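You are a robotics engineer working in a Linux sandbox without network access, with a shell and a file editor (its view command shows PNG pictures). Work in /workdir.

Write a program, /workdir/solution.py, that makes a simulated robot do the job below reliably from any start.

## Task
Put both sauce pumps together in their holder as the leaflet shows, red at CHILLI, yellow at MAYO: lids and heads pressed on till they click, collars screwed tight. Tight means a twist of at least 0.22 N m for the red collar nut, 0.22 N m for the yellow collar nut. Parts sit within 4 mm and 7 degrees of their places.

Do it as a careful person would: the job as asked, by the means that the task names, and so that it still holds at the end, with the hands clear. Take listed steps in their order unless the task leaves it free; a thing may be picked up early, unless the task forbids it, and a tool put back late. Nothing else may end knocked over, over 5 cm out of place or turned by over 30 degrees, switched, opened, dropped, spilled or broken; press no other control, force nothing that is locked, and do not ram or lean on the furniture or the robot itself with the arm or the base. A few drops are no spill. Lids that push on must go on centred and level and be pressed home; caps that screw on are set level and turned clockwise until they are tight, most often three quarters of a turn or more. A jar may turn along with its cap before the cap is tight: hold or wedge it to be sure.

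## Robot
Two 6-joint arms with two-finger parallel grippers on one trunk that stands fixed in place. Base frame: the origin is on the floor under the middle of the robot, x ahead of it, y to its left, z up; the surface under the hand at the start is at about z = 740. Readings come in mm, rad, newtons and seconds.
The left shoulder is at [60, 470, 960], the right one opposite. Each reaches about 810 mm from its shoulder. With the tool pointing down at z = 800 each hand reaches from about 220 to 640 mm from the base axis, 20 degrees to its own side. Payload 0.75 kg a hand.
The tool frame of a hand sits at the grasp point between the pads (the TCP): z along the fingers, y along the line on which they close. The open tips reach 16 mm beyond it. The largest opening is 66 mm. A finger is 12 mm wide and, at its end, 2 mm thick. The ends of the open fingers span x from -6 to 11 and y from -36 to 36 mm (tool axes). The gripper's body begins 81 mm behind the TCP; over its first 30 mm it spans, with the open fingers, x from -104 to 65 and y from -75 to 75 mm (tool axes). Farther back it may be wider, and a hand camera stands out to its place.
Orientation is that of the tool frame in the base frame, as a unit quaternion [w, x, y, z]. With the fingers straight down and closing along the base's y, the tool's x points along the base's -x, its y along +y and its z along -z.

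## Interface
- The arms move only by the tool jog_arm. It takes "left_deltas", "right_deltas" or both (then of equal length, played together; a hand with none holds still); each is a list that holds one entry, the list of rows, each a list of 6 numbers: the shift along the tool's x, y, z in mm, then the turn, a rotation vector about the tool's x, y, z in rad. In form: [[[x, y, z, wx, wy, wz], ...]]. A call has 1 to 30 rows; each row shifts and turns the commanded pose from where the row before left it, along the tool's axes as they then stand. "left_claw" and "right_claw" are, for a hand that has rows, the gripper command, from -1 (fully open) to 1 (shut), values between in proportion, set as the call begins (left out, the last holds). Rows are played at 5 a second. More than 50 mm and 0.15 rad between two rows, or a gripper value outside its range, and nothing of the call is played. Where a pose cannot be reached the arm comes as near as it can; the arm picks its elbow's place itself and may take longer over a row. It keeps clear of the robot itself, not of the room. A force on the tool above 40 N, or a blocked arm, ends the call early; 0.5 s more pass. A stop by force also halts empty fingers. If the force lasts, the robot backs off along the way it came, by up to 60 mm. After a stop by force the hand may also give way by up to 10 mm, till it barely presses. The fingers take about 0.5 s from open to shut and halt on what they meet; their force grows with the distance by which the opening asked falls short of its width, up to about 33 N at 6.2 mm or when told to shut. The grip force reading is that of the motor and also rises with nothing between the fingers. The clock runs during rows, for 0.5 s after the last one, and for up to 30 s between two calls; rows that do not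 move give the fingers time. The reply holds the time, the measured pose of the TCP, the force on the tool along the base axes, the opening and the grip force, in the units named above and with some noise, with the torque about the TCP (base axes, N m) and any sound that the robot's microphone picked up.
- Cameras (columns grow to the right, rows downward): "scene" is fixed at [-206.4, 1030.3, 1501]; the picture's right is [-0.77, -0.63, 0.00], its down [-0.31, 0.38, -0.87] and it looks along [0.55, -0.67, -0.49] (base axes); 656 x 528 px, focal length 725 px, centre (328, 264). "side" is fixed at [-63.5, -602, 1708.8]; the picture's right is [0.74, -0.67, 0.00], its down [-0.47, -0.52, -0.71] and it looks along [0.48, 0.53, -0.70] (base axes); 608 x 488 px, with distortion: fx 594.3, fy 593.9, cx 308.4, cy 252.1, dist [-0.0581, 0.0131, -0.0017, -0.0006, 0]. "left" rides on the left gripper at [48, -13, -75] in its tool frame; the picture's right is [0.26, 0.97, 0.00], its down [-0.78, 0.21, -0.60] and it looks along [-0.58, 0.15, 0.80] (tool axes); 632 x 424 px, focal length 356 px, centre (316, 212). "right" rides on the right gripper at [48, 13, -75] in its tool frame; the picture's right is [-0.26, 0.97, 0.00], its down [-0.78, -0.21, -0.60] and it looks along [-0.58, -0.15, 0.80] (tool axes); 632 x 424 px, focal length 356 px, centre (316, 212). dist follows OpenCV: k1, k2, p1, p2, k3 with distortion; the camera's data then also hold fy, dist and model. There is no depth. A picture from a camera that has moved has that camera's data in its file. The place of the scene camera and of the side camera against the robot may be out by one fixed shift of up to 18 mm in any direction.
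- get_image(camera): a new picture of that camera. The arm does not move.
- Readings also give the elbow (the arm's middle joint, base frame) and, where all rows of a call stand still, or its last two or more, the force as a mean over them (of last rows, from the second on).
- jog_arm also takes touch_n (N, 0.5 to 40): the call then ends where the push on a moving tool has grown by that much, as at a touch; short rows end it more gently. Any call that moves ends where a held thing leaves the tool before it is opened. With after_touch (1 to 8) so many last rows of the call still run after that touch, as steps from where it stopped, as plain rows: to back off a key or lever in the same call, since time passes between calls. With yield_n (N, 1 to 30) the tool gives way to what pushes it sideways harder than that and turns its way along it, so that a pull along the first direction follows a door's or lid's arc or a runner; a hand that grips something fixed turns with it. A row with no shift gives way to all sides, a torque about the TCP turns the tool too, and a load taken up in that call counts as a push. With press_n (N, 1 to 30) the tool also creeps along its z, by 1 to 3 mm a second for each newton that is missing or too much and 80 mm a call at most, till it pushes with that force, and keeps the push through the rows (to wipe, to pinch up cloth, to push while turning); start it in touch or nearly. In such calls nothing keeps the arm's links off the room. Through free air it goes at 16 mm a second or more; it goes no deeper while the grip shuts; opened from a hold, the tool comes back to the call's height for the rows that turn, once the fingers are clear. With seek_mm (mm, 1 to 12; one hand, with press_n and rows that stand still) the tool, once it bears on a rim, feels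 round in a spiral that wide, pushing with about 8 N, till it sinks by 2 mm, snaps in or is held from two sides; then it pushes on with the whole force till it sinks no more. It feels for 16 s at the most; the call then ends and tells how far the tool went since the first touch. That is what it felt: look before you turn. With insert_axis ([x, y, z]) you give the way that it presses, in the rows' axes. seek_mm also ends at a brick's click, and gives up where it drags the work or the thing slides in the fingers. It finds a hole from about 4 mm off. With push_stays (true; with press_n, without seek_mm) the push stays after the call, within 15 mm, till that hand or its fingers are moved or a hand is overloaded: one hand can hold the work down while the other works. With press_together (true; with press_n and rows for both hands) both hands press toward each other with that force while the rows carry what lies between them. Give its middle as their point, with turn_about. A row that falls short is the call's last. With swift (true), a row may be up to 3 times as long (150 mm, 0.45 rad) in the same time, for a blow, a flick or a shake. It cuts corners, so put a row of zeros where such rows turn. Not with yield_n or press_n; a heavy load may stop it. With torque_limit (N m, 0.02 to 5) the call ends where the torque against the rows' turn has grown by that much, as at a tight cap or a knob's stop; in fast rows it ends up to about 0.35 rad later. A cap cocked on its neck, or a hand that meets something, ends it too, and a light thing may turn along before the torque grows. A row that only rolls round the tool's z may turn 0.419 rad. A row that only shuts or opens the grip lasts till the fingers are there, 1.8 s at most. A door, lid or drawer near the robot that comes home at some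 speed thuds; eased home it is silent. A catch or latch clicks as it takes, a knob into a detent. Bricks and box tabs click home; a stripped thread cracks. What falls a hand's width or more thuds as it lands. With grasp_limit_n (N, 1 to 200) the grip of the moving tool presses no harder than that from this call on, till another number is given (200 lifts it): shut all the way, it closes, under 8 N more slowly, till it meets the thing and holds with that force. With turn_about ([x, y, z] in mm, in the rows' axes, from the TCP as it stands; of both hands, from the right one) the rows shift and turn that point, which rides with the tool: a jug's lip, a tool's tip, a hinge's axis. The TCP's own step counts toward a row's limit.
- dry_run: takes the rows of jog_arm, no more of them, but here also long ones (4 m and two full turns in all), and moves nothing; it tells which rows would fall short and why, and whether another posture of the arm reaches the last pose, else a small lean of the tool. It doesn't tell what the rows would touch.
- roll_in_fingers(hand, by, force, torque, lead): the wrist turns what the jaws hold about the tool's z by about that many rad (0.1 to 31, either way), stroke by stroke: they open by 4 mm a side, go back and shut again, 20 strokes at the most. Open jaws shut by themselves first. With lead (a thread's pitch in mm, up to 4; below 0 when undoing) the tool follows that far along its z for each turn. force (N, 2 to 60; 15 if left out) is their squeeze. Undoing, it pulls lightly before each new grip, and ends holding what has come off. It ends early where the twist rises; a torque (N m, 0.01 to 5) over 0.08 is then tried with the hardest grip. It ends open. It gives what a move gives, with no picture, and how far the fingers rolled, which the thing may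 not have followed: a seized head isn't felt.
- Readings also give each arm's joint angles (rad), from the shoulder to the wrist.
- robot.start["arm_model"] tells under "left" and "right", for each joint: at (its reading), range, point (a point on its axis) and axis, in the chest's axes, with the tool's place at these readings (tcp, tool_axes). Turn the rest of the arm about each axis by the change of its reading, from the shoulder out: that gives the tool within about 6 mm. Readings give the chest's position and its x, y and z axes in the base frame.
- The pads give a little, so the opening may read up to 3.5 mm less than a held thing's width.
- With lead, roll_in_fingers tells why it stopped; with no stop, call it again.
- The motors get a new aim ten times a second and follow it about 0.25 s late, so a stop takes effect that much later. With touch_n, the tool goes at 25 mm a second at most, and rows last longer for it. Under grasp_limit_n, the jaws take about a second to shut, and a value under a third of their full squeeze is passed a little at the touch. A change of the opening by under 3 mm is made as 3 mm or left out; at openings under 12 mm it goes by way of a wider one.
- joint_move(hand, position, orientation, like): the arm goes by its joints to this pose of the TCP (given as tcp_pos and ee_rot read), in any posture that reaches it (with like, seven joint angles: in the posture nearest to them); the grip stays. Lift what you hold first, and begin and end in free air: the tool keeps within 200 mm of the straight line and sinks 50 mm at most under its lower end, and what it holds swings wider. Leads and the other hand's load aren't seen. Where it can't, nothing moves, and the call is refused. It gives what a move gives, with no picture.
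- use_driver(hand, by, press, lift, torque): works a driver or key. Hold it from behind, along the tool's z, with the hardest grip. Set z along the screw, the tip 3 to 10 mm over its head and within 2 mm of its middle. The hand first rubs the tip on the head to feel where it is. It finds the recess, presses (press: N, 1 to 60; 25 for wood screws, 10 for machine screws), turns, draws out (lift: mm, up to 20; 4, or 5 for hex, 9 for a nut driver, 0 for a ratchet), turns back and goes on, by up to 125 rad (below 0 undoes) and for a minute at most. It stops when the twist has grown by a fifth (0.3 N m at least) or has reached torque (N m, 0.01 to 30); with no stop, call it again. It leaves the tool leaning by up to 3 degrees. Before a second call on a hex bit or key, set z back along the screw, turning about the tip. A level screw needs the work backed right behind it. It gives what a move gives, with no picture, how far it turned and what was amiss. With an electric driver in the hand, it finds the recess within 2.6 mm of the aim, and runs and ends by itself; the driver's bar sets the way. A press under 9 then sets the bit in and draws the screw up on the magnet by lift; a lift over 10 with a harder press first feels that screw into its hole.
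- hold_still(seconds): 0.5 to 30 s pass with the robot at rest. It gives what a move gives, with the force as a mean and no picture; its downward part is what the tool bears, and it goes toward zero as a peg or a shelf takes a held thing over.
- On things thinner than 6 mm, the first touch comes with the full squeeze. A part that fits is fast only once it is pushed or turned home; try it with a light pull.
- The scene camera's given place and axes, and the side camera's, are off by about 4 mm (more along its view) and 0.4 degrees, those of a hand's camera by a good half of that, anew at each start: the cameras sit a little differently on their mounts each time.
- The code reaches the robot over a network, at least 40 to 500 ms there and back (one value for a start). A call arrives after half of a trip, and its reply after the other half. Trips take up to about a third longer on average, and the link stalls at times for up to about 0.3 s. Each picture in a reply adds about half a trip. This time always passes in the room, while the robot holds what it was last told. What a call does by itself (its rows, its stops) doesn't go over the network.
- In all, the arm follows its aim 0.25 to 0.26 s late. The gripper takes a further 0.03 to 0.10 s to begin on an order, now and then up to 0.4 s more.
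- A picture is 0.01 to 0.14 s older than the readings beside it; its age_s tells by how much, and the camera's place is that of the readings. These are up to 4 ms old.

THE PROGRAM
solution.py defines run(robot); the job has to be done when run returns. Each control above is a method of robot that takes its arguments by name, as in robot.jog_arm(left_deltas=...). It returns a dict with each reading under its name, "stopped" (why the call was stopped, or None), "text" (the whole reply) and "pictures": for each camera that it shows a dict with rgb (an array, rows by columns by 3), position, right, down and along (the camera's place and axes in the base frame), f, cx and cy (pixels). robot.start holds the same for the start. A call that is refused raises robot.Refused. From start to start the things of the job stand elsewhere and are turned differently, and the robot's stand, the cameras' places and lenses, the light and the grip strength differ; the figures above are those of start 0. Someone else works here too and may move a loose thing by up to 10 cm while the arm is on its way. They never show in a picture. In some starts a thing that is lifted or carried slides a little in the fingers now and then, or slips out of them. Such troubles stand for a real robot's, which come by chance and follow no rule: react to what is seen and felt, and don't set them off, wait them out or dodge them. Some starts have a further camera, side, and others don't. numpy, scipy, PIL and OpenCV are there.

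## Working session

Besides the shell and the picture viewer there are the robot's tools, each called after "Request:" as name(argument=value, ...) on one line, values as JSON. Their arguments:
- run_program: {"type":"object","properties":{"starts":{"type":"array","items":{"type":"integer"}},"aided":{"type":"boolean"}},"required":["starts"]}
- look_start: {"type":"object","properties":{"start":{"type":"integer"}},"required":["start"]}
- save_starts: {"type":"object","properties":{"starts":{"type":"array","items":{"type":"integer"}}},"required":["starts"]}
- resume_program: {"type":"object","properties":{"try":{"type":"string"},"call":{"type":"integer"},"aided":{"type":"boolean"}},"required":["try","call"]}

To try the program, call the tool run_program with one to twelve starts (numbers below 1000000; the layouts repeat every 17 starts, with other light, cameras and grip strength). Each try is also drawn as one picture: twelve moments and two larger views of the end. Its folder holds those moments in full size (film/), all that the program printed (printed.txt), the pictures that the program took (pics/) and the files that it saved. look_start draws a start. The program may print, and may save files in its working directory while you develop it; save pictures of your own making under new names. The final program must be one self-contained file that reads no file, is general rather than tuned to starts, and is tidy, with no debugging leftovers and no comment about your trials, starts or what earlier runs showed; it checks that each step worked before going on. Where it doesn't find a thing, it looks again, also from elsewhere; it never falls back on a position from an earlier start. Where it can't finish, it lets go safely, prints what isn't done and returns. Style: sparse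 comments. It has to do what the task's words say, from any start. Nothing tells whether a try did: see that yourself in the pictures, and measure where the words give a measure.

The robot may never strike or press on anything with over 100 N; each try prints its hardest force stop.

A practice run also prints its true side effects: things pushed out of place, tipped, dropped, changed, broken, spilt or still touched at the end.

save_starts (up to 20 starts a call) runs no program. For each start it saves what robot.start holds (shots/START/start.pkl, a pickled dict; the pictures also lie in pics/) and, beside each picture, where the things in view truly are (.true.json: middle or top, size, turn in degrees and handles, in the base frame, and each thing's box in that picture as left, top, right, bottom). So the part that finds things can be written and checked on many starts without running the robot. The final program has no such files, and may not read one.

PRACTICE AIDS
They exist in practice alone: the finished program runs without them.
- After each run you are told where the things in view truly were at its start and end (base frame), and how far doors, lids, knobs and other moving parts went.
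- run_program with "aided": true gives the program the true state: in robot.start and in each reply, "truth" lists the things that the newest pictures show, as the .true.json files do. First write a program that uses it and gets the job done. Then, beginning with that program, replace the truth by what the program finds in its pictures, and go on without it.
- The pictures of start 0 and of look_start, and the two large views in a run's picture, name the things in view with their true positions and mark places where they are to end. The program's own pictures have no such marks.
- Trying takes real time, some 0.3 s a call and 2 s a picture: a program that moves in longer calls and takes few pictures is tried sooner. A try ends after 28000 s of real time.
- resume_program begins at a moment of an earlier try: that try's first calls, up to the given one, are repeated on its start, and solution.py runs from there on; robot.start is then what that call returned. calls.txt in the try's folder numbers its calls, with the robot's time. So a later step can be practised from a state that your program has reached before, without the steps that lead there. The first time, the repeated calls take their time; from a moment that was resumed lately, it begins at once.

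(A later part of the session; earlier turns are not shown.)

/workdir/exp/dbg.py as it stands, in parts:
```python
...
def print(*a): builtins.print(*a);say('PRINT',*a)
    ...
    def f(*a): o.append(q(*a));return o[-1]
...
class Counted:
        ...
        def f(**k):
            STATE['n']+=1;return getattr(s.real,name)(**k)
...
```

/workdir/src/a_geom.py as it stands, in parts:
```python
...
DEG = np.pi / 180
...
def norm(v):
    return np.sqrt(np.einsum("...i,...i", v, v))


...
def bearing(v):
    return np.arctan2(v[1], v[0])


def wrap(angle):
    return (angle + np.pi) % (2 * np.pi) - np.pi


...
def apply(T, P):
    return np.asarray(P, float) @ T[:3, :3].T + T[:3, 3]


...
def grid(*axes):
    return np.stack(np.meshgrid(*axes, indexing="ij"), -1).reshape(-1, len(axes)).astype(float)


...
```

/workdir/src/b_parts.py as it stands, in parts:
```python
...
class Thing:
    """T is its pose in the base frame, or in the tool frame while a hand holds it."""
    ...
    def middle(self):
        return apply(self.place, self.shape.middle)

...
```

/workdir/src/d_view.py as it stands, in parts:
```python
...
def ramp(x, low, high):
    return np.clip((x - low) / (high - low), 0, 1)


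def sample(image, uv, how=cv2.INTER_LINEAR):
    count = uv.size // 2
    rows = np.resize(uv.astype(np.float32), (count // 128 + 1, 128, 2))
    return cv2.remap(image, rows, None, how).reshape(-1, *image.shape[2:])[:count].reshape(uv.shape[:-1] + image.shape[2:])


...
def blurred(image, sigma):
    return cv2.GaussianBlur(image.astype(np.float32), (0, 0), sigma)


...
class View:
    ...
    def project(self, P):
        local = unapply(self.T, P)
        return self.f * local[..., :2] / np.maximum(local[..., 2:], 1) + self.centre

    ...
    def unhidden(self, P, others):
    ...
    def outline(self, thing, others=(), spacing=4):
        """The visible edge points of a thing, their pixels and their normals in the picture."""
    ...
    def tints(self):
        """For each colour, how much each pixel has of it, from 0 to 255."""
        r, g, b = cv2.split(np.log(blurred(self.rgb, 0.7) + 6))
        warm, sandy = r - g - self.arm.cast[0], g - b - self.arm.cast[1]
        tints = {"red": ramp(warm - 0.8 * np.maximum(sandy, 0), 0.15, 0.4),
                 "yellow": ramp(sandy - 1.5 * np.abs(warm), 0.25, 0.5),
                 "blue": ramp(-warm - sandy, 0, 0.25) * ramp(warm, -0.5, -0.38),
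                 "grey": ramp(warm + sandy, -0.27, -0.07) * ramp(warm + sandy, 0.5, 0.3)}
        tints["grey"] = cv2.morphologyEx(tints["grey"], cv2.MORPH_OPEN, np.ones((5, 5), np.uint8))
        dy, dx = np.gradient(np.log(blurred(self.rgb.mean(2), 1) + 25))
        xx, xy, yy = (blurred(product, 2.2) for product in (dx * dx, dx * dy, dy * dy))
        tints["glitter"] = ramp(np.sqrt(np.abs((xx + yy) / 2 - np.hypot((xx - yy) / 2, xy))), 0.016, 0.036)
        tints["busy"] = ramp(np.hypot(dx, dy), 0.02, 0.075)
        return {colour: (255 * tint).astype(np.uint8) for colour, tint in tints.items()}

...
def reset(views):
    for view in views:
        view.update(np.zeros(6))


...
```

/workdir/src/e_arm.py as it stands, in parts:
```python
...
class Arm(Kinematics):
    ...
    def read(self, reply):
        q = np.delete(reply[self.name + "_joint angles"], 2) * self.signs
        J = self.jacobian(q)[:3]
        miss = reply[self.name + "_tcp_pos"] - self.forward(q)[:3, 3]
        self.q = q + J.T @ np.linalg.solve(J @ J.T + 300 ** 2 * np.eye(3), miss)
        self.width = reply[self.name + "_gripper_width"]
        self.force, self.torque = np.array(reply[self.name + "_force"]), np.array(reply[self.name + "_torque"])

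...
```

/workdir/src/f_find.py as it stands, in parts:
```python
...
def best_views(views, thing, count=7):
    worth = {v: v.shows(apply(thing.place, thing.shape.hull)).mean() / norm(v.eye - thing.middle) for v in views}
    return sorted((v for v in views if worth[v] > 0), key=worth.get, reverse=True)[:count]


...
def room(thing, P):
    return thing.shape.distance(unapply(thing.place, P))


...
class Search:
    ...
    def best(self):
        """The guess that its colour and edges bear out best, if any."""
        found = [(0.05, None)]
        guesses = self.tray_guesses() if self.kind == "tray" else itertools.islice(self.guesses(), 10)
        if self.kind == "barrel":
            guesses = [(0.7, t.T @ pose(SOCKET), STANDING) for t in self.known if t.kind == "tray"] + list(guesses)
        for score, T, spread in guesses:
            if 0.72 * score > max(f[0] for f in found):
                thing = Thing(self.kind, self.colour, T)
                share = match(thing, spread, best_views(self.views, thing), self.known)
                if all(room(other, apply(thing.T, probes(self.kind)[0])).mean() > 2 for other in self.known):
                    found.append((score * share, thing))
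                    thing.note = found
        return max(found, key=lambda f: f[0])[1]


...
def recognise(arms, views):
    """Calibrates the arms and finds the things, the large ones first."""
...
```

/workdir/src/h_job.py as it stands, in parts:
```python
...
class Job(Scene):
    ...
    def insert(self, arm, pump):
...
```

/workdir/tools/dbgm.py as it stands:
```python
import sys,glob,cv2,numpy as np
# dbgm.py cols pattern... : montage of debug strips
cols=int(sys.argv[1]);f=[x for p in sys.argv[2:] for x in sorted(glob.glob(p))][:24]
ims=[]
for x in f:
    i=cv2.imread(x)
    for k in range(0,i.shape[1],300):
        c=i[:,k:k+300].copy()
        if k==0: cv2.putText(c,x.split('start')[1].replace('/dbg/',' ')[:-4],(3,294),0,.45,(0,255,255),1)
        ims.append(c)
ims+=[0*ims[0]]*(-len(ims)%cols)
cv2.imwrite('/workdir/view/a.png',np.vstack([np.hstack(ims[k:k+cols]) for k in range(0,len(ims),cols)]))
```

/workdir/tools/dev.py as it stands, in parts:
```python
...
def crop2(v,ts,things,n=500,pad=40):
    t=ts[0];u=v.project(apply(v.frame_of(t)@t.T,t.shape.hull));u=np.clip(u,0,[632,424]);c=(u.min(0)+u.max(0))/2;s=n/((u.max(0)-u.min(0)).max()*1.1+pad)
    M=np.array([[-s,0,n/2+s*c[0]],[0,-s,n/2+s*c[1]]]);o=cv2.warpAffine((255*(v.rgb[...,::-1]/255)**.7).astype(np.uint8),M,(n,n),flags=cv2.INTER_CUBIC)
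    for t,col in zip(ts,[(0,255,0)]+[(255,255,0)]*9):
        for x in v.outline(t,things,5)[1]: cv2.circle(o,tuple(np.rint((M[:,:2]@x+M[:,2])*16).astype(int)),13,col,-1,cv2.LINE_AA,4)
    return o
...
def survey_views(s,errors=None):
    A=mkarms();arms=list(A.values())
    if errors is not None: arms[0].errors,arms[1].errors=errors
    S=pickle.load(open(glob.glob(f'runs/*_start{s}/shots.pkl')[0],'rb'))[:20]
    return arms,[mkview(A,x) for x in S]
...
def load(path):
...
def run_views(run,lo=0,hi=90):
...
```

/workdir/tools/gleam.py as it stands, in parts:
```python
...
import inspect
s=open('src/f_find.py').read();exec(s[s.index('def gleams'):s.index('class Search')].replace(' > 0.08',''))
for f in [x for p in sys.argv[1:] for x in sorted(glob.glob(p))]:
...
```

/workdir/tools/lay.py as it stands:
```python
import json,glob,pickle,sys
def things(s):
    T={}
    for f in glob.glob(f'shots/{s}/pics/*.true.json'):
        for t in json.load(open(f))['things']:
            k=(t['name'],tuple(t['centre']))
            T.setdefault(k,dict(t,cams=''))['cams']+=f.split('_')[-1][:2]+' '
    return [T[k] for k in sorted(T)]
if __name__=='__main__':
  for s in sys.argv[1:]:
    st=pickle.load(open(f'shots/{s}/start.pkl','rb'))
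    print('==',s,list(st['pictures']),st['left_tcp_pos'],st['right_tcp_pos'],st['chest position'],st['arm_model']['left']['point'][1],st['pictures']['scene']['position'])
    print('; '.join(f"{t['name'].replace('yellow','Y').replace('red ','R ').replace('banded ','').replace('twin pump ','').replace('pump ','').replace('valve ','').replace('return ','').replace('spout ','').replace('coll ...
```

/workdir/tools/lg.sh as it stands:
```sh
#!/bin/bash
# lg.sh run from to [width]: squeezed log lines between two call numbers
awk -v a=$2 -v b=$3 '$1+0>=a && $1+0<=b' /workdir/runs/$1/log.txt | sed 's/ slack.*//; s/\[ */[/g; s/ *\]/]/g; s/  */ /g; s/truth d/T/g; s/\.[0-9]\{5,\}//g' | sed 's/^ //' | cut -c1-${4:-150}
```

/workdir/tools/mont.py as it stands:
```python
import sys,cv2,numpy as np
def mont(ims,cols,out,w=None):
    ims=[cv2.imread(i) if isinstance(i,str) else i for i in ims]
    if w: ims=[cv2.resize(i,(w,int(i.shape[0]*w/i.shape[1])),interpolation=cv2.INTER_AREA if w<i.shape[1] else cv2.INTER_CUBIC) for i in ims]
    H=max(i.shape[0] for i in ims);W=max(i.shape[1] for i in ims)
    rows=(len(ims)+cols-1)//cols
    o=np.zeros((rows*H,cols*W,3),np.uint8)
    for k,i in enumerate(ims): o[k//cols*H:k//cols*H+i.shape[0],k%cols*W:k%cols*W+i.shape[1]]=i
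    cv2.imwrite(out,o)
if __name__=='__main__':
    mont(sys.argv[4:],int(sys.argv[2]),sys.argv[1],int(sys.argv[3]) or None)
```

View /workdir/view/a.png

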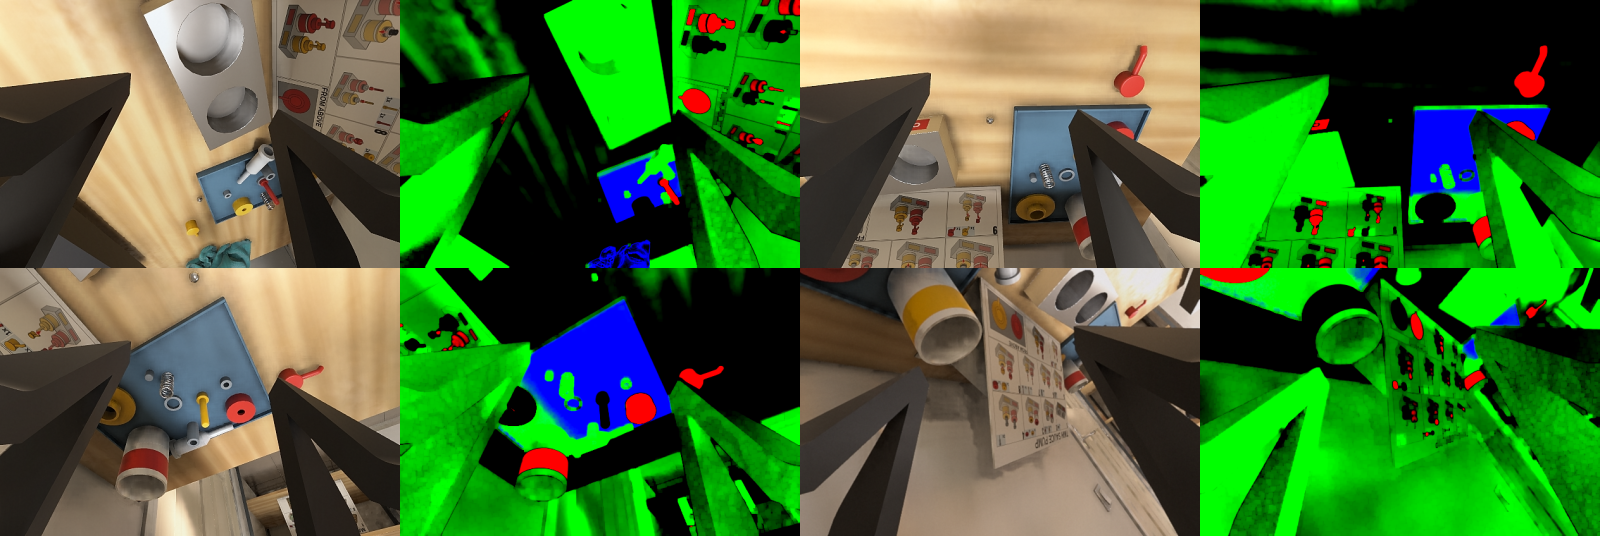

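```bash
cd /workdir && python3 tools/lay.py 5 | grep -i "leaf\|tray"; cat > /tmp/b.py <<'E'
import sys; sys.path.insert(0,'tools')
from dev import *
def stats(arms,V,K,tag):
    L=[t for t in K if t.kind=='leaflet'][0];H=[t for t in K if t.kind=='holder'][0];out=[]
    sets={'leaf':(apply(L.T@L.shape.solids[1][1],grid([-1],range(-190,190,10),range(20,280,10))),),
      'hold':(apply(H.T,grid(range(-105,105,7),[-50,50],[56])),),
      'wood':(grid(range(260,400,10),range(-450,450,10),[741]),),'back':(grid(range(520,740,10),range(-620,620,10),[741]),),
      'tray':(np.concatenate([apply(t.T,grid(range(-135,135,8),range(-95,95,8),[9])) for t in K if t.kind=='tray']),)}
    for k,(P,) in sets.items():
        if k=='back': P=P[np.min([room(t,P) for t in K],0)>15]
        S=[]
        for v in V:
            c=np.log(sample(blurred(v.rgb,.7),v.project(P))[v.unhidden(P,K)]+6)
            S.append(np.c_[c[:,0]-c[:,2]-v.arm.cast.sum(),c[:,1]])
        S=np.concatenate(S);out.append(f'{k} '+' '.join(f'{x*100:.0f}' for x in np.quantile(S[:,0],[.1,.5,.9]))+f' L{np.exp(np.median(S[:,1])):.0f}')
    print(tag,' | '.join(out),flush=True)
for s in range(102,119,2):
    e,c,T=pickle.load(open(f'runs/scene{s}.pkl','rb'));arms,V=survey_views(s,e)
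    for a,x in zip(arms,c): a.cast=x
    stats(arms,V,[Thing(*t) for t in T],s)
for s in (204,205,206,208,209,210):
    arms,V=run_views(f'044_start{s}',0,86);D=pickle.load(open(sorted(glob.glob(f'runs/044_start{s}/dbg/*.pkl'))[0],'rb'))
    for a,e,c in zip(arms,D['errors'],D['cast']): a.errors,a.cast=e,c
    reset(V);K=[Thing(*t[:3]) for t in D['things']]
    if s==209: K=[Thing(*t) for t in pickle.load(open(f'runs/scene107.pkl','rb'))[2]]
    stats(arms,V,K,s)
E
python3 /tmp/b.py
```

```text
102 leaf 19 26 73 L185 | hold 13 18 24 L145 | wood 34 54 62 L183 | back 53 62 73 L154 | tray -40 -29 -8 L115
104 leaf 28 34 78 L125 | hold 12 19 25 L116 | wood 39 53 62 L197 | back 53 62 75 L161 | tray -37 -29 -13 L109
106 leaf 22 29 76 L91 | hold 9 15 20 L112 | wood 45 54 61 L178 | back 54 67 76 L95 | tray -41 -32 -12 L97
108 leaf 14 33 82 L175 | hold 8 23 36 L141 | wood 44 55 63 L182 | back 55 70 84 L146 | tray -38 -27 -3 L112
110 leaf 8 16 61 L168 | hold 7 10 18 L96 | wood 23 54 64 L153 | back 51 60 68 L125 | tray -46 -37 -15 L87
112 leaf 18 22 69 L130 | hold 10 14 20 L115 | wood 41 54 62 L183 | back 53 61 69 L155 | tray -40 -33 -18 L101
114 leaf 12 17 59 L141 | hold 8 15 17 L139 | wood 5 48 59 L224 | back 46 61 67 L149 | tray -38 -31 -16 L133
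116 leaf 17 24 81 L122 | hold 10 14 22 L124 | wood 46 55 62 L177 | back 49 63 70 L127 | tray -37 -30 -12 L93
118 leaf 13 18 61 L161 | hold 9 15 21 L130 | wood 33 54 61 L174 | back 53 61 66 L136 | tray -40 -33 -14 L97
204 leaf 16 21 68 L129 | hold 9 13 17 L122 | wood 42 54 62 L168 | back 53 62 69 L143 | tray -41 -33 -16 L104
205 leaf 12 21 68 L132 | hold 6 13 20 L106 | wood 23 54 62 L165 | back 49 64 72 L133 | tray -38 -31 -12 L87
206 leaf 16 21 64 L126 | hold 9 13 18 L119 | wood 43 54 62 L171 | back 54 61 68 L145 | tray -40 -33 -20 L98
208 leaf 21 27 75 L115 | hold 11 15 20 L119 | wood 40 52 60 L206 | back 53 64 73 L129 | tray -38 -32 -15 L126
209 leaf 34 38 96 L122 | hold 6 25 32 L135 | wood 31 49 60 L216 | back 35 64 86 L137 | tray -34 -27 -0 L128
210 leaf 22 31 74 L147 | hold 13 20 30 L138 | wood 37 54 63 L199 | back 54 67 78 L143 | tray -37 -26 -6 L116
```

```bash
cd /workdir && python3 - <<'E'
s=open('/tmp/b.py').read()
s=s.replace("""out.append(f'{k} '+' '.join(f'{x*100:.0f}' for x in np.quantile(S[:,0],[.1,.5,.9]))+f' L{np.exp(np.median(S[:,1])):.0f}')""","ALL[k]=S")
s=s.replace("    print(tag,","""    ALL['wood']=np.r_[ALL['wood'],ALL.pop('back')];B=np.log([20,50,80,120,160,200,230,270])
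    for k,q in (('wood',.15),('leaf',.6),('hold',.85),('tray',.6)):
        S=ALL[k];b=np.digitize(S[:,1],B);out.append(k+' '+' '.join(f'{100*np.quantile(S[b==i,0],q):3.0f}' if (b==i).sum()>max(25,.03*len(S)) else '  .' for i in range(1,8)))
    print(tag,""").replace("def stats","ALL={}\ndef stats")
open('/tmp/c.py','w').write(s)
E
python3 /tmp/c.py
```

```text
102 wood   .   .  65  56  52  46  24 | leaf   . 117  54  41  26  25   . | hold   .   .   .  23   .   .   . | tray  -5 -19 -30 -32 -10   .   .
104 wood   .  74  66  57  51  48  16 | leaf 139  68  42  32  32   .   . | hold   .   .  25  23  22   .  15 | tray -14 -24 -31 -31   .   .   .
106 wood   .  70  59  52  49  38   . | leaf 113  41  29  26   .   .   . | hold   .  24  19  17   .   .   5 | tray -17 -29 -33 -33   .   .   .
108 wood   .   .  73  56  50  46  13 | leaf   . 115  61  35  36  34  19 | hold   .   .  30  35  40   .  10 | tray   4 -16 -26 -29   .   .   .
110 wood   .  63  58  52  44  12   8 | leaf   .  96  39  20  16  14   . | hold   .  24  15  16   9   .   8 | tray -19 -32 -38 -20   .   .   .
112 wood   .  67  62  56  51  45  20 | leaf 121  60  33  22  21   .   . | hold   .   .  18  15  14   .  20 | tray -19 -30 -34 -33   .   .   .
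114 wood   .   .  59  56  52  47   5 | leaf   .  55  32  16  16  16   . | hold   .   .  17  17   .   .   9 | tray -11 -30 -30 -34 -30 -21   .
116 wood   .  65  59  55  51  44   . | leaf 122  60  31  22  17   .   . | hold   .   .  23  16   .   .  10 | tray -17 -27 -30 -33   .   .   .
118 wood   .   .  61  56  50  40  16 | leaf   .   .  38  22  17  17   . | hold   .   .  23  17   .   .   . | tray -17 -26 -34 -31   .   .   .
204 wood   .  66  59  54  49  26   . | leaf 118  58  31  20  17   .   . | hold   .   .  18  15  12   .   . | tray -16 -27 -34 -32   .   .   .
205 wood   .  65  58  54  49  32   1 | leaf   .  56  28  25  21  18   8 | hold   .   .  19  20   .   .   . | tray -15 -27 -32 -32   .   .   .
206 wood   .   .  59  56  49   .   . | leaf 124  50  30  20   .   .   . | hold   .   .  18  14  15   .   . | tray -21 -30 -34 -30   .   .   .
208 wood   .  68  62  53  51  46  16 | leaf 122  54  31  26   .   .   . | hold   .   .  20  16  13   .  10 | tray -14 -26 -31 -33 -22   .   .
209 wood   .  56  54  37  48  44  18 | leaf 139  69  49  37   .   .   . | hold   .   .  32  31  20   .   7 | tray   3 -15 -25 -29 -20   .   .
210 wood   .  44  68  59  53  40  19 | leaf   .  68  52  33  24  23   . | hold   .   .  31  26  20  18  17 | tray  -4 -18 -25 -28 -29   .   .
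```

```bash
cd /workdir && python3 - <<'E'
import sys; sys.path.insert(0,'tools'); from sub import sub
sub('src/d_view.py','''"grey": ramp(warm + sandy, -0.27, -0.07) * ramp(warm + sandy, 0.5, 0.3)}''','''"grey": ramp(warm + sandy, -0.2, -0.04) * ramp(warm + sandy + 0.0014 * np.exp(g), 0.71, 0.56)}''')
sub('src/f_find.py','thing.note = found','thing.note, thing.marks = found, (score, share)')
E
ls -d runs/0{27,28,29,3}*_start* | while read d; do [ -f $d/calls.pkl ] && grep -q "best" $d/log.txt 2>/dev/null && echo -n "${d#runs/} "; done; cat tools/lay.py | head -20
cat > tools/det2.py <<'E'
import sys; sys.path.insert(0,'tools')
from dev import *
for s in sys.argv[1:]:
    arms,V=run_views(s,0,86) if 'start' in s else survey_views(int(s));n=int(s.split('start')[-1])%17
    TR=[Thing(*t) for t in pickle.load(open(f'runs/scene{102+n}.pkl','rb'))[2]]
    K=recognise(arms,V)
    near=lambda t:min([x for x in TR if x.kind==t.kind and x.colour==t.colour],key=lambda x:norm(x.middle-t.middle))
    g=np.median([near(t).middle-t.middle for t in K],0);err=lambda t:norm(near(t).middle-t.middle-g)
    rec=[(t.kind,err(t),t.marks,[(err(f[1]),f[1].marks) for f in t.note if f[1]]) for t in K]
    H=[t for t in K if t.kind=='holder'];yaw=H and wrap(bearing(H[0].T[:3,0])-bearing(near(H[0]).T[:3,0]))/DEG
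    print(s,len(K),np.round(yaw),' '.join(f"{k}{'!!'*int(e>13)}:{e:.0f}mm {m[0]:.2f}x{m[1]:.2f}" for k,e,m,_ in rec if e>13 or m[0]*m[1]<.2),flush=True)
    pickle.dump(rec,open(f'/tmp/rec_{s}.pkl','wb'))
E
(python3 tools/det2.py 044_start209 044_start204 044_start205 044_start206 044_start208 044_start210 037_start3 037_start11 037_start12 102 103 104 105 > /tmp/d1.txt 2>&1 &
python3 tools/det2.py 106 107 108 109 110 111 112 113 114 115 116 117 118 > /tmp/d2.txt 2>&1; wait); cat /tmp/d1.txt /tmp/d2.txt
```

```text
027_start11 028_start11 028_start12 031_start0 031_start11 031_start12 031_start5 035_start0 035_start11 035_start12 035_start3 035_start5 035_start9 037_start11 037_start12 037_start3 import json,glob,pickle,sys
def things(s):
    T={}
    for f in glob.glob(f'shots/{s}/pics/*.true.json'):
        for t in json.load(open(f))['things']:
            k=(t['name'],tuple(t['centre']))
            T.setdefault(k,dict(t,cams=''))['cams']+=f.split('_')[-1][:2]+' '
    return [T[k] for k in sorted(T)]
if __name__=='__main__':
  for s in sys.argv[1:]:
    st=pickle.load(open(f'shots/{s}/start.pkl','rb'))
    print('==',s,list(st['pictures']),st['left_tcp_pos'],st['right_tcp_pos'],st['chest position'],st['arm_model']['left']['point'][1],st['pictures']['scene']['position'])
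    print('; '.join(f"{t['name'].replace('yellow','Y').replace('red ','R ').replace('banded ','').replace('twin pump ','').replace('pump ','').replace('valve ','').replace('return ','').replace('spout ','').replace('collar ','').replace('jar lid','lid')} {int(t['centre'][0])},{int(t['centre'][1])},{int(t['foot_top_z'][0])}"+(f" y{int(t['yaw'])}" if 'holder' in t['name'] or t['tilt'] else '')+(f" T{t['tilt']}" if t['tilt'] else '') for t in things(s)))
044_start209 20 0.0 leaflet:1mm 0.30x0.53 ball!!:14mm 0.51x0.50
044_start204 20 0.0 
044_start205 20 0.0 spring:1mm 0.42x0.47
044_start206 20 0.0 spring:2mm 0.43x0.30 ball!!:128mm 0.59x0.42
044_start208 20 0.0 
044_start210 20 0.0 
037_start3 20 0.0 
037_start11 20 0.0 spring:2mm 0.45x0.41
037_start12 20 -0.0 
102 20 -0.0 
103 20 0.0 
104 20 0.0 ball!!:129mm 0.61x0.40
105 20 0.0 leaflet:0mm 0.35x0.57
106 20 0.0 leaflet:0mm 0.36x0.54
107 20 0.0 spring:1mm 0.46x0.43
108 20 0.0 leaflet:0mm 0.32x0.56
109 20 -0.0 spring:1mm 0.43x0.42
110 20 -0.0 
111 20 0.0 
112 20 -0.0 
113 20 0.0 
114 20 -0.0 spring:0mm 0.39x0.49
115 20 0.0 leaflet:1mm 0.38x0.45 plunger:1mm 0.31x0.64
116 20 -0.0 
117 20 0.0 
118 20 -0.0 
```

```bash
cd /workdir && cat > tools/recs.py <<'E'
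import glob,pickle,numpy as np,collections
T=collections.defaultdict(list);F=collections.defaultdict(list)
for f in glob.glob('/tmp/rec_*.pkl'):
    for k,e,m,c in pickle.load(open(f,'rb')):
        if e<15: T[k].append(m)
        F[k]+=[m for e,m in c if e>25]
for k in T:
    t,f=np.array(T[k]),np.array(F[k]).reshape(-1,2)
    print(k,'true score',np.quantile(t[:,0],[0,.1,.5]).round(2),'share',np.quantile(t[:,1],[0,.1,.5]).round(2),'false',len(f),len(f) and (np.quantile(f[:,1],[.5,.9,1]).round(2),f.prod(1).max().round(2)))
E
python3 tools/recs.py; tools/lg.sh 044_start206 565 681 130 | grep "best\|match\|confirm\|locate"
```

```text
tray true score [1. 1. 1.] share [0.38 0.49 0.57] false 0 0
leaflet true score [0.3  0.33 0.37] share [0.45 0.55 0.64] false 31 (array([0.4 , 0.48, 0.55]), np.float64(0.18))
holder true score [0.73 0.77 0.82] share [0.52 0.62 0.75] false 0 0
jar true score [0.42 0.44 0.53] share [0.49 0.7  0.8 ] false 52 (array([0.14, 0.17, 0.21]), np.float64(0.1))
lid true score [0.43 0.51 0.57] share [0.41 0.52 0.66] false 15 (array([0.21, 0.23, 0.24]), np.float64(0.12))
nut true score [0.29 0.39 0.57] share [0.55 0.7  0.81] false 0 0
head true score [0.41 0.56 0.65] share [0.4  0.53 0.68] false 150 (array([0.44, 0.49, 0.56]), np.float64(0.37))
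plunger true score [0.31 0.38 0.64] share [0.57 0.67 0.72] false 0 0
barrel true score [0.43 0.57 0.67] share [0.59 0.65 0.78] false 54 (array([0.17, 0.22, 0.24]), np.float64(0.17))
spring true score [0.39 0.43 0.54] share [0.3  0.41 0.49] false 13 (array([0.25, 0.37, 0.39]), np.float64(0.1))
ball true score [0.5  0.54 0.59] share [0.35 0.49 0.62] false 48 (array([0.23, 0.39, 0.42]), np.float64(0.25))
565 match barrel 0.71 d[-0.8 -1.4 0.3 -1. 0.4 -1.6] T[4.3 0.8 0.2] y-104 t0
565 confirm barrel (0) True
565 match barrel 0.73 d[0.2 -0.2 -0. -0.1 0.1 0.5] T[4.2 1.2 0.2] y-104 t0
565 confirm barrel (0) True
565 locate ball 
579 match ball 0.62 d[1.1 -0.8 -0.2 -0. 0. 0.2] T[3.9 -0.5 0.2] y-149 t0
579 confirm ball (0) True
582 match ball 0.48 d[-0.3 -0.4 -0. -0. 0. 2.6] T[4.2 -0.1 0.] y-149 t0
582 confirm ball (0) True
605 match ball 0.44 d[0.1 0.1 -0. -0. 0. -0.] T[3.7 -0.5 -0.5] y127 t13
605 match ball 0.42 d[0. 0. 0. -0. 0. -0.] T[3.7 -0.5 -0.5] y127 t13
617 locate ball 
635 match ball 0.46 d[0.9 -1. 0.1 -0. 0. -2.5] T[2.9 -0.6 -0.1] y-23 t0
635 confirm ball (0) True
638 match ball 0.31 d[3.8 -0.6 0. 0. -0. -0.7] T[0.9 -0.2 -0.1] y-23 t0
638 confirm ball (0) True
644 match ball 0.44 d[-2.2 0.4 -0. 0. 0. 2.1] T[6.9 -0.8 -0.1] y-23 t0
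644 confirm ball (0) True
668 match ball 0.22 d[-0. -0. 0. 0. -0. -0.] T[5.5 1.6 1.1] y21 t12
668 match ball 0.22 d[0. -0. 0. 0. -0. -0.] T[5.5 1.6 1.1] y21 t12
```

```bash
cd /workdir && cat > /tmp/b.py <<'E'
import sys; sys.path.insert(0,'tools')
from dev import *
arms,V=run_views('044_start206',0,86);K=recognise(arms,V);o=[]
for t in K[-2:]:
    print([(f[1].middle.round(),np.round(f[1].marks,2)) for f in t.note if f[1]])
for f in sorted(K[-1].note[1:],key=lambda f:-f[0])[:2]:
    o+=[crop2(v,[f[1]],K[:-1],200,50) for v in best_views(V,f[1],6)]
mont(o,6,'view/a.png')
E
python3 /tmp/b.py
```

```text
[(array([ 476., -310.,  747.]), array([0.59, 0.42])), (array([412., 304., 747.]), array([0.58, 0.71]))]
[(array([ 476., -310.,  747.]), array([0.59, 0.42]))]
```

```bash
cd /workdir && tools/lg.sh 044_start208 963 1440 150 | grep -v "settle\|fit tray\|tray T\|confirm\|back_off"
```

```text
963 fit spring 0.60/62 d[1.7 0.8 -32.7 -0. -0.1 -120.] | holder 0.94/59 d[1.5 1.7 -0. 0. 0. -0.1] | jar 0.00/0 d[1.5 0.7 0. 0. 0. 0.] | lid 0.91/121 d
963 spring T0 T[-0.6 -1.8 -0.] y84 t0 | holder T0 T[-1.8 -3.4 0.2] y-80 t0 | jar T0 T[-2.5 -2.4 0.4] y-79 t0 | lid T0 T[-2.7 -2.8 0.] y-116 t0 | barre
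963 gleams spring [1.07, 0.68]
963 check_seat right spring (7) True [-0.7 -0.9 0. 0. -0. 0.1]
963 install red plunger [t=1327]
963 take right red plunger 
968 match red plunger 0.83 d[-0.5 1.3 -0. -0.4 0.3 0.4] T[-5. -2.6 1.9] y-26 t94
974 reach_round right (6) lean 4 miss [0.2 -0.2 1.1]
975 shut right (1) 10.6
976 set_down right 
985 match red plunger 0.50 d[0.5 -0.7 1.2 -1.5 -1.5 0.] T[-0.7 1. 1.2] y115 t96
985 match red plunger 0.58 d[0.1 0. -0.5 0. 0.3 0.] T[-0.2 1.2 0.4] y115 t96
985 inspect right (6) lean 2
992 descend (1) [0. 0.6 -0.3] F[0.6 1.5 1.5] T[-1. 1.6 5.] y111 t96
994 locate red plunger 
1008 match red plunger 0.78 d[0.4 2.6 -5. 1.4 0. 0.2] T[-1.3 -0.7 4.] y122 t94
1008 take right red plunger 
1014 match red plunger 0.83 d[-0.2 0.2 -0.9 1.6 -1. -0.1] T[-1.2 -0.8 3.7] y122 t94
1026 reach_round right (12) lean 5 miss [-0.2 -0.8 -1.6]
1027 shut right (1) 10.6
1028 set_down right 
1035 match red plunger 0.56 d[0.1 -0.7 -2.1 -0.1 0.7 -0.1] T[-1.7 0.6 2.] y106 t98
1035 match red plunger 0.66 d[-0.1 0. 0.1 0. -0.1 0.] T[-1.7 0.4 1.9] y106 t98
1035 inspect right (6) lean 2
1041 descend (1) [1.5 2.4 1.8] F[1.3 0.8 1.7] T[-0.5 4.4 4.1] y108 t97
1043 locate red plunger 
1057 match red plunger 0.79 d[-0.8 2. -4.6 0.5 -1.1 0.5] T[-0.9 -0.2 3.8] y124 t94
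1057 take right red plunger 
1063 match red plunger 0.80 d[0.3 0.1 -1.1 1.9 -0.8 0.] T[-1.3 -0.3 3.6] y124 t94
1067 reach_round right (4) lean 5 miss [0.7 -0. 0.6]
1068 shut right (1) 10.6
1069 set_down right 
1076 match red plunger 0.53 d[1.3 -0.3 -2.8 0.1 0.3 -0.2] T[-0.7 0.5 1.2] y105 t98
1076 match red plunger 0.60 d[0.2 0.2 -0.7 0. 0.4 0.1] T[-0.1 0.7 0.3] y105 t98
1076 inspect right (6) lean 2
1083 descend (1) [0.4 -2.1 -2.1] F[-1.6 -1.9 0.9] T[-0.6 2.9 5.2] y110 t96
1085 locate red plunger 
1099 match red plunger 0.79 d[1.7 6. -4.4 -0.2 -2.2 1.5] T[-0.9 -0.4 3.7] y97 t94
1099 take right red plunger 
1105 match red plunger 0.84 d[0.5 0.2 -1.5 2. -1.4 -0.1] T[-1.5 -0.7 3.5] y97 t94
1111 reach_round right (6) lean 6 miss [0.1 -0.4 1.]
1112 shut right (1) 10.6
1113 set_down right 
1120 match red plunger 0.47 d[1.1 -0.4 -3.4 0.2 0.6 0.1] T[-0.2 0.3 0.8] y59 t97
1120 match red plunger 0.53 d[0.8 -0.2 -10.7 -0.1 7.5 -0.9] T[-0.5 -1. -2.3] y59 t97
1120 match red plunger 0.50 d[2.4 0.1 2.5 -1. -10.7 0.6] T[0.4 0.5 0.2] y59 t97
1120 match red plunger 0.34 d[-0.5 -0.6 -4.4 0.1 10.2 -0.9] T[-2.5 -3.8 3.7] y59 t97
1120 match red plunger 0.29 d[-3.8 0.9 5.7 0.1 -0.9 1.3] T[-1.5 -3.4 9.8] y59 t97
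1120 match red plunger 0.18 d[-1.6 -0.6 -3.6 -0.2 -0.2 0.1] T[-2.3 -3. -2.7] y59 t97
1120 match red plunger 0.15 d[0.7 -0.1 2.3 0.2 -1.5 0.2] T[0.5 1.3 6.6] y59 t97
1120 match red plunger 0.15 d[3.4 -0.1 0.9 -0.6 2.2 0.3] T[-0.5 0.1 1.4] y59 t97
1120 match red plunger 0.12 d[-3.3 0.7 4.1 0.5 -1.5 -0.2] T[-0.2 -1.4 8.2] y59 t97
1120 match red plunger 0.57 d[0. 0. -0.1 0. 0. 0.] T[-0.2 0.3 0.7] y59 t97
1120 inspect right (6) lean 3
1125 descend (1) [-0.2 0.8 0.7] F[0.6 0.8 1.] T[-1.2 0.8 4.1] y59 t97
1127 PRINT no grip brings the red plunger to its place; trying again
1128 locate red plunger 
1143 match red plunger 0.77 d[0.5 0.5 -5.2 1.3 -0.6 0.3] T[-1.3 -0.7 4.1] y54 t94
1143 take left red plunger 
1147 match red plunger 0.79 d[0. 0.7 -0.8 0.8 -0.8 -0.2] T[-1.5 -1.3 4.2] y54 t94
1153 reach_round left (6) lean 3 miss [-0.1 0.5 1.]
1154 shut left (1) 10.5
1155 set_down left 
1162 match red plunger 0.52 d[0.8 0.7 -1.4 -0. 0.9 0.7] T[-1.4 -0.9 2.3] y28 t97
1162 match red plunger 0.60 d[-0. 0. 0.2 -0. -0.1 0.] T[-1.2 -0.9 3.] y28 t97
1162 inspect left (6) lean 6
1169 descend (2) [0.3 -0.3 -1.4] F[-1.4 6.7 6.6] T[-2.7 -2.3 -0.1] y12 t94
1171 locate red plunger 
1185 match red plunger 0.80 d[-1.4 -1.5 -5. 0.7 -0.5 1.] T[-2. 0.1 4.3] y35 t94
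1185 take right red plunger 
1191 match red plunger 0.84 d[-0.3 0. -1.2 2. -1.2 0.] T[-1.7 0.1 4.] y35 t94
1197 reach_round right (6) lean 6 miss [-0.7 -0.4 -0.5]
1198 shut right (1) 10.6
1199 set_down right 
1206 match red plunger 0.57 d[-0.3 -0.5 -3. 0.5 0.7 0.1] T[-1.7 -0.2 1.9] y12 t98
1206 match red plunger 0.64 d[-0. 0. 0. 0. -0.1 0.] T[-1.6 -0.4 2.] y12 t98
1206 inspect right (6) lean 2
1211 descend (1) [-0.1 1.5 0.6] F[-1.1 -5. 2.4] T[-0.1 3.5 5.] y12 t97
1213 locate red plunger 
1227 match red plunger 0.78 d[1.4 2.7 -5.1 1.3 -0.4 0.5] T[-1.1 0.1 4.] y-2 t94
1227 take left red plunger 
1231 match red plunger 0.78 d[0. 0.6 -1. 0.9 -0.9 -0.2] T[-1.3 -0.5 4.2] y-2 t94
1236 reach_round left (5) lean 3 miss [0.3 0.4 0.3]
1237 shut left (1) 10.6
1238 set_down left 
1245 match red plunger 0.60 d[1.6 -0.2 -4.8 0.3 3.3 -0.] T[-1.6 0.5 -0.] y12 t97
1245 match red plunger 0.57 d[-0.1 0. 0.6 -0. -0.3 -0.] T[-0.7 0.7 1.] y12 t97
1245 inspect left (6) lean 6
1251 descend (1) [1.1 -1.7 0.5] F[0.6 -0.5 4.1] T[-0.9 0.3 1.8] y-2 t94
1253 locate red plunger 
1267 match red plunger 0.80 d[0.1 2.1 -5.2 2.2 1.8 0.5] T[-1.7 -0.3 4.3] y-5 t94
1267 take right red plunger 
1273 match red plunger 0.84 d[-0.6 0.3 -2. 2.4 -1.4 -0.2] T[-1.2 -0.6 4.5] y-5 t94
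1281 reach_round right (8) lean 6 miss [0.3 0.8 0.2]
1282 shut right (1) 10.6
1283 set_down right 
1290 match red plunger 0.51 d[1.2 -0.6 -5.5 0.5 1.2 -0.2] T[-0.6 1. 0.5] y26 t98
1290 match red plunger 0.61 d[0.1 0.1 -0.5 0. 0.3 0.] T[-0.2 1.2 -0.3] y26 t98
1290 inspect right (6) lean 1
1297 descend (1) [1.7 2.2 0.4] F[-0.3 -1. 0.6] T[-2.3 0.2 4.8] y20 t97
1299 PRINT no grip brings the red plunger to its place; trying again
1300 locate red plunger 
1314 match red plunger 0.79 d[-2.1 -1. -5.1 2.6 1.8 0.5] T[-0.5 -0.3 4.1] y6 t94
1314 take right red plunger 
1320 match red plunger 0.83 d[0.1 0. -0.7 1.4 -1.2 -0.1] T[-0.7 -0.3 3.6] y6 t94
1326 reach_round right (6) lean 6 miss [-0.7 -0.6 -0.1]
1327 shut right (1) 10.6
1328 set_down right 
1335 match red plunger 0.69 d[0.5 -0.2 -3.7 0.1 3.7 0.2] T[-1. 0.7 2.5] y13 t97
1335 match red plunger 0.60 d[0.5 0.1 0.1 0. -3.2 0.1] T[-0.6 0.7 0.1] y13 t97
1335 inspect right (6) lean 2
1341 descend (1) [2.6 -0.1 0.3] F[-0.7 -0.8 1.3] T[-1.4 -0.1 3.7] y7 t97
1343 locate red plunger 
1357 match red plunger 0.77 d[3.2 -2.4 -5. -0.1 -3. 3.1] T[-1.5 -0.6 4.] y-23 t94
1357 take right red plunger 
1363 match red plunger 0.84 d[0.3 0.2 -1. 2. -0.7 0.1] T[-1.7 -0.8 3.6] y-23 t94
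1369 reach_round right (6) lean 6 miss [0.1 -0.2 0.7]
1370 shut right (1) 10.6
1371 set_down right 
1378 match red plunger 0.52 d[0.6 0.2 -4.8 -0.2 1.3 0.3] T[-0. 0.5 0.3] y-23 t98
1378 match red plunger 0.62 d[0. 0. -0.2 0. 0.2 0.] T[-0.1 0.6 -0.1] y-23 t98
1378 inspect right (6) lean 2
1383 descend (1) [0.1 1. -0.3] F[-0.5 0.4 0.7] T[4.1 4. 3.] y-24 t96
1385 locate red plunger 
1399 match red plunger 0.49 d[2.3 -5.3 -1.6 -1.8 0.3 0.8] T[4.2 8.2 2.6] y-26 t94
1399 take right red plunger 
1405 match red plunger 0.57 d[-2.6 -4.1 -0.4 0.2 -0.8 -0.2] T[6.6 12.3 2.6] y-26 t94
1410 reach_round right (5) lean 2 miss [-0.4 -0.8 0.2]
1413 PRINT the right hand missed its grip; trying again
1414 locate red plunger 
1426 match red plunger 0.39 d[-2.3 2.8 -0.2 0.8 -0.6 -1.] T[5.2 11.8 2.2] y-23 t94
1426 take right red plunger 
1430 match red plunger 0.53 d[-1.2 -0.4 -0.1 -0.9 0.5 -0.2] T[6.3 12.4 2.9] y-23 t94
1436 reach_round right (6) lean 1 miss [-0.5 -0.5 -0.]
1439 PRINT the right hand missed its grip; trying again
1440 locate red plunger 
```

```bash
cd /workdir && python3 tools/dbgm.py 3 runs/044_start208/dbg/1008_confirm*.jpg runs/044_start208/dbg/1399_confirm*.jpg; tools/lg.sh 044_start208 86 963 150 | grep "match" | grep -B0 "" | awk '{print $1,$3,$4,$5, $(NF-4),$(NF-3),$(NF-2)}' | awk 'NR%4==0' | tr '\n' ';'
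```

```text
129 red jar 0.88 T[0.6 -2.2 -0.7];144 yellow jar 0.74 T[-1.9 -1. -0.2];177 yellow jar 0.70 T[-1. -3.2 0.4];219 red lid 0.58 T[-1. -0.6 -1.8];271 red lid 0.80 T[-1.8 -0.3 -0.];316 red lid 0.66 T[0.5 -2.2 -0.4];336 yellow lid 0.60 T[1.1 -4.2 -0.9];374 yellow lid 0.64 T[-1.1 -2.9 0.4];412 barrel 0.55 d[-0.5 T[-0.4 -1. 3.];466 barrel 0.72 d[0.6 T[0.2 -1.2 -1.1];489 barrel 0.70 d[1. T[0.3 -1.2 -1.];517 barrel 0.74 d[0. T[-1.5 -1.5 -0.6];568 barrel 0.54 d[-0.3 T[-0.8 -1.7 1.1];597 barrel 0.27 d[-1.8 T[-3.3 -1.7 10.];626 ball 0.35 d[-0.6 T[3.8 -1.6 -0.5];682 ball 0.48 d[0.2 T[-3.4 -1.8 0.];755 spring 0.36 d[0.9 T[0.2 -1.3 0.8];755 spring 0.22 d[-0. T[6.5 -1.4 -0.4];755 spring 0.17 d[-4.6 T[10.5 -1. -5.1];791 spring 0.52 d[-1.9 T[0.9 -1.9 1.1];791 spring 0.18 d[-3.3 T[5.1 -2.2 -1.6];830 spring 0.53 d[0.5 T[-0. -2.2 -1.];898 spring 0.48 d[-1.3 T[-2.2 -2.7 -0.];917 spring 0.33 d[3.2 T[-2.8 -2. -0.7];917 spring 0.12 d[5.2 T[-4.1 -3.6 -9.1];948 spring 0.51 d[0. T[0.8 0.5 -1.1];
```

View /workdir/view/a.png

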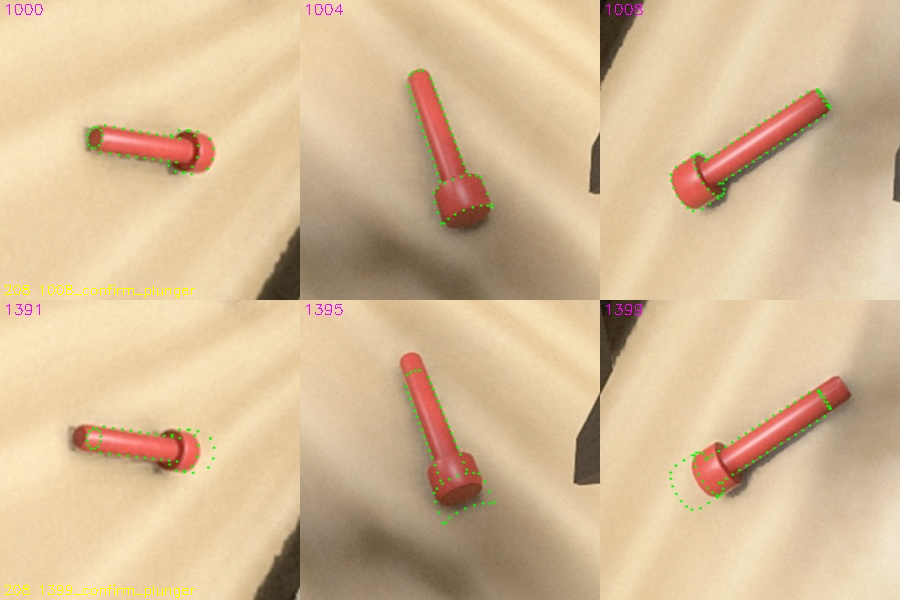

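```bash
cd /workdir && sed -n '/^class Lathe/,/^class Box/p' src/a_geom.py; sed -n '/^class Shape/,/^class Bored/p' src/a_geom.py; cat > /tmp/b.py <<'E'
import sys; sys.path.insert(0,'tools')
from dev import *
V,K,ts,D=load('runs/044_start208/dbg/1008_confirm_plunger.pkl');t=ts[0]
print(t.middle,t.axis,[(x.kind,x.middle) for x in K if norm(x.middle-t.middle)<100],[x for x in D['truth'] if 'red plunger' in x['name']])
for v in V: print(len(v.outline(t,K)[0]),len(v.outline(t,[])[0]),v.eye)
mont([crop2(v,[t],K,400,10) for v in V],3,'view/a.png')
E
python3 /tmp/b.py
```

```text
class Lathe:
    """A solid of revolution about z; the (r, z) profile runs anticlockwise."""

    def __init__(self, profile, rims=None):
        self.profile = np.array(profile, float)
        self.a, self.b = self.profile, np.roll(self.profile, -1, 0)
        if rims is None:
            out = self.b - self.a
            into = np.roll(out, 1, 0)
            convex = into[:, 0] * out[:, 1] - into[:, 1] * out[:, 0] >= 0
            rims = self.a[convex & (self.a[:, 0] > 0)]
        self.rims = rims
        self.radius, self.top = self.profile.max(0)
        self.foot = self.profile[:, 1].min()
        solid = np.zeros((int(4 * (self.top - self.foot + 40)), int(4 * (self.radius + 20))), np.uint8)
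        cv2.fillPoly(solid, [np.rint(4 * (self.profile + [0, 20 - self.foot])).astype(np.int32)], 1)
        self.field = (cv2.distanceTransform(1 - solid, cv2.DIST_L2, 5) - cv2.distanceTransform(solid, cv2.DIST_L2, 5)) / 4
        self.hull = np.concatenate([circle_points(r, z, 12)[0] for r, z in rims])
        walls = np.concatenate([line_points(a, b, 12)[0] for a, b in zip(self.a, self.b) if b[1] > a[1]])
        self.skin = np.concatenate([self.hull] + [circle_points(r, z, 20)[0] for r, z in walls])

    def edges(self, eye, step):
        found = [circle_points(r, z, step) for r, z in self.rims]
        for (r0, z0), (r1, z1) in zip(self.a, self.b):
            if z1 - z0 > 2:
                c = (r0 + (r1 - r0) * (eye[2] - z0) / (z1 - z0)) / max(norm(eye[:2]), 1e-6)
                for side in (-1, 1) if abs(c) < 1 else ():
                    out = heading(bearing(eye) + side * np.arccos(c))
                    found.append(line_points(r0 * out + z0 * Z, r1 * out + z1 * Z, step))
        return joined(found)

    def hit(self, eye, rays):
        (r0, z0), (r1, z1) = self.a.T, self.b.T
        flat = z0 == z1
        slope = (r1 - r0) / np.where(flat, 1, z1 - z0)
        dz = rays[:, 2:] + 1e-12
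        rr, er, ee = (rays[:, :2] ** 2).sum(1, keepdims=True), rays[:, :2] @ eye[:2, None], eye[:2] @ eye[:2]
        t = (z0 - eye[2]) / dz
        r = np.sqrt(np.maximum(rr * t * t + 2 * er * t + ee, 0))
        first = np.where(flat & ((r - r0) * (r - r1) <= 0) & (t > 0), t, np.inf)
        k = r0 + slope * (eye[2] - z0)
        a, b, c = rr - (slope * dz) ** 2 + 1e-12, er - k * slope * dz, ee - k * k
        disc = b * b - a * c
        for side in (-1, 1):
            t = (-b + side * np.sqrt(np.abs(disc))) / a
            z = eye[2] + t * dz
            first = np.minimum(first, np.where(~flat & (disc > 0) & ((z - z0) * (z - z1) <= 0) & (t > 0), t, np.inf))
        return first.min(1)

    def distance(self, P):
        r, z = np.hypot(P[..., 0], P[..., 1]), P[..., 2]
        far = np.hypot(np.maximum(r - self.radius, 0), z - np.clip(z, self.foot, self.top))
        i = np.clip(4 * (z + 20 - self.foot) + 0.5, 0, self.field.shape[0] - 1).astype(int)
        j = np.clip(4 * r + 0.5, 0, self.field.shape[1] - 1).astype(int)
        return np.where(far < 19, self.field[i, j], far)


class Box:
class Shape:
    """A union of solids, each at its own pose."""

    def __init__(self, *solids):
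        self.solids = [s if isinstance(s, tuple) else (s, pose()) for s in solids]
        self.hull = np.concatenate([apply(T, s.hull) for s, T in self.solids])
        self.low, self.high = self.hull.min(0), self.hull.max(0)
        self.middle, self.reach = (self.low + self.high) / 2, norm(self.high - self.low) / 2

    def edges(self, eye, step):
        found = []
        for solid, T in self.solids:
            P, D = solid.edges(unapply(T, eye), step)
            found.append((apply(T, P), D @ T[:3, :3].T))
        P, D = joined(found)
        seen = self.hit(eye, unit(P - eye)) > norm(P - eye) - 1.0
        return P[seen], D[seen]

    def hit(self, eye, rays):
        return np.min([s.hit(unapply(T, eye), rays @ T[:3, :3]) for s, T in self.solids], 0)

    def distance(self, P):
        return np.min([s.distance(unapply(T, P)) for s, T in self.solids], 0)


class Bored(Shape):
[290.26   2.68 744.97] [ 0.5   0.87 -0.05] [('plunger', array([290.26,   2.68, 744.97]))] [{'name': 'red plunger', 'centre': [289.0, 2.0, 749.0], 'size': [22.0, 22.0, 76.0], 'yaw': 122.0, 'tilt': 94, 'foot_top_z': [734.0, 764.0]}]
68 68 [357.86 269.19 945.69]
83 83 [198.89 -49.66 933.2 ]
106 106 [387.85  26.09 933.26]
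```

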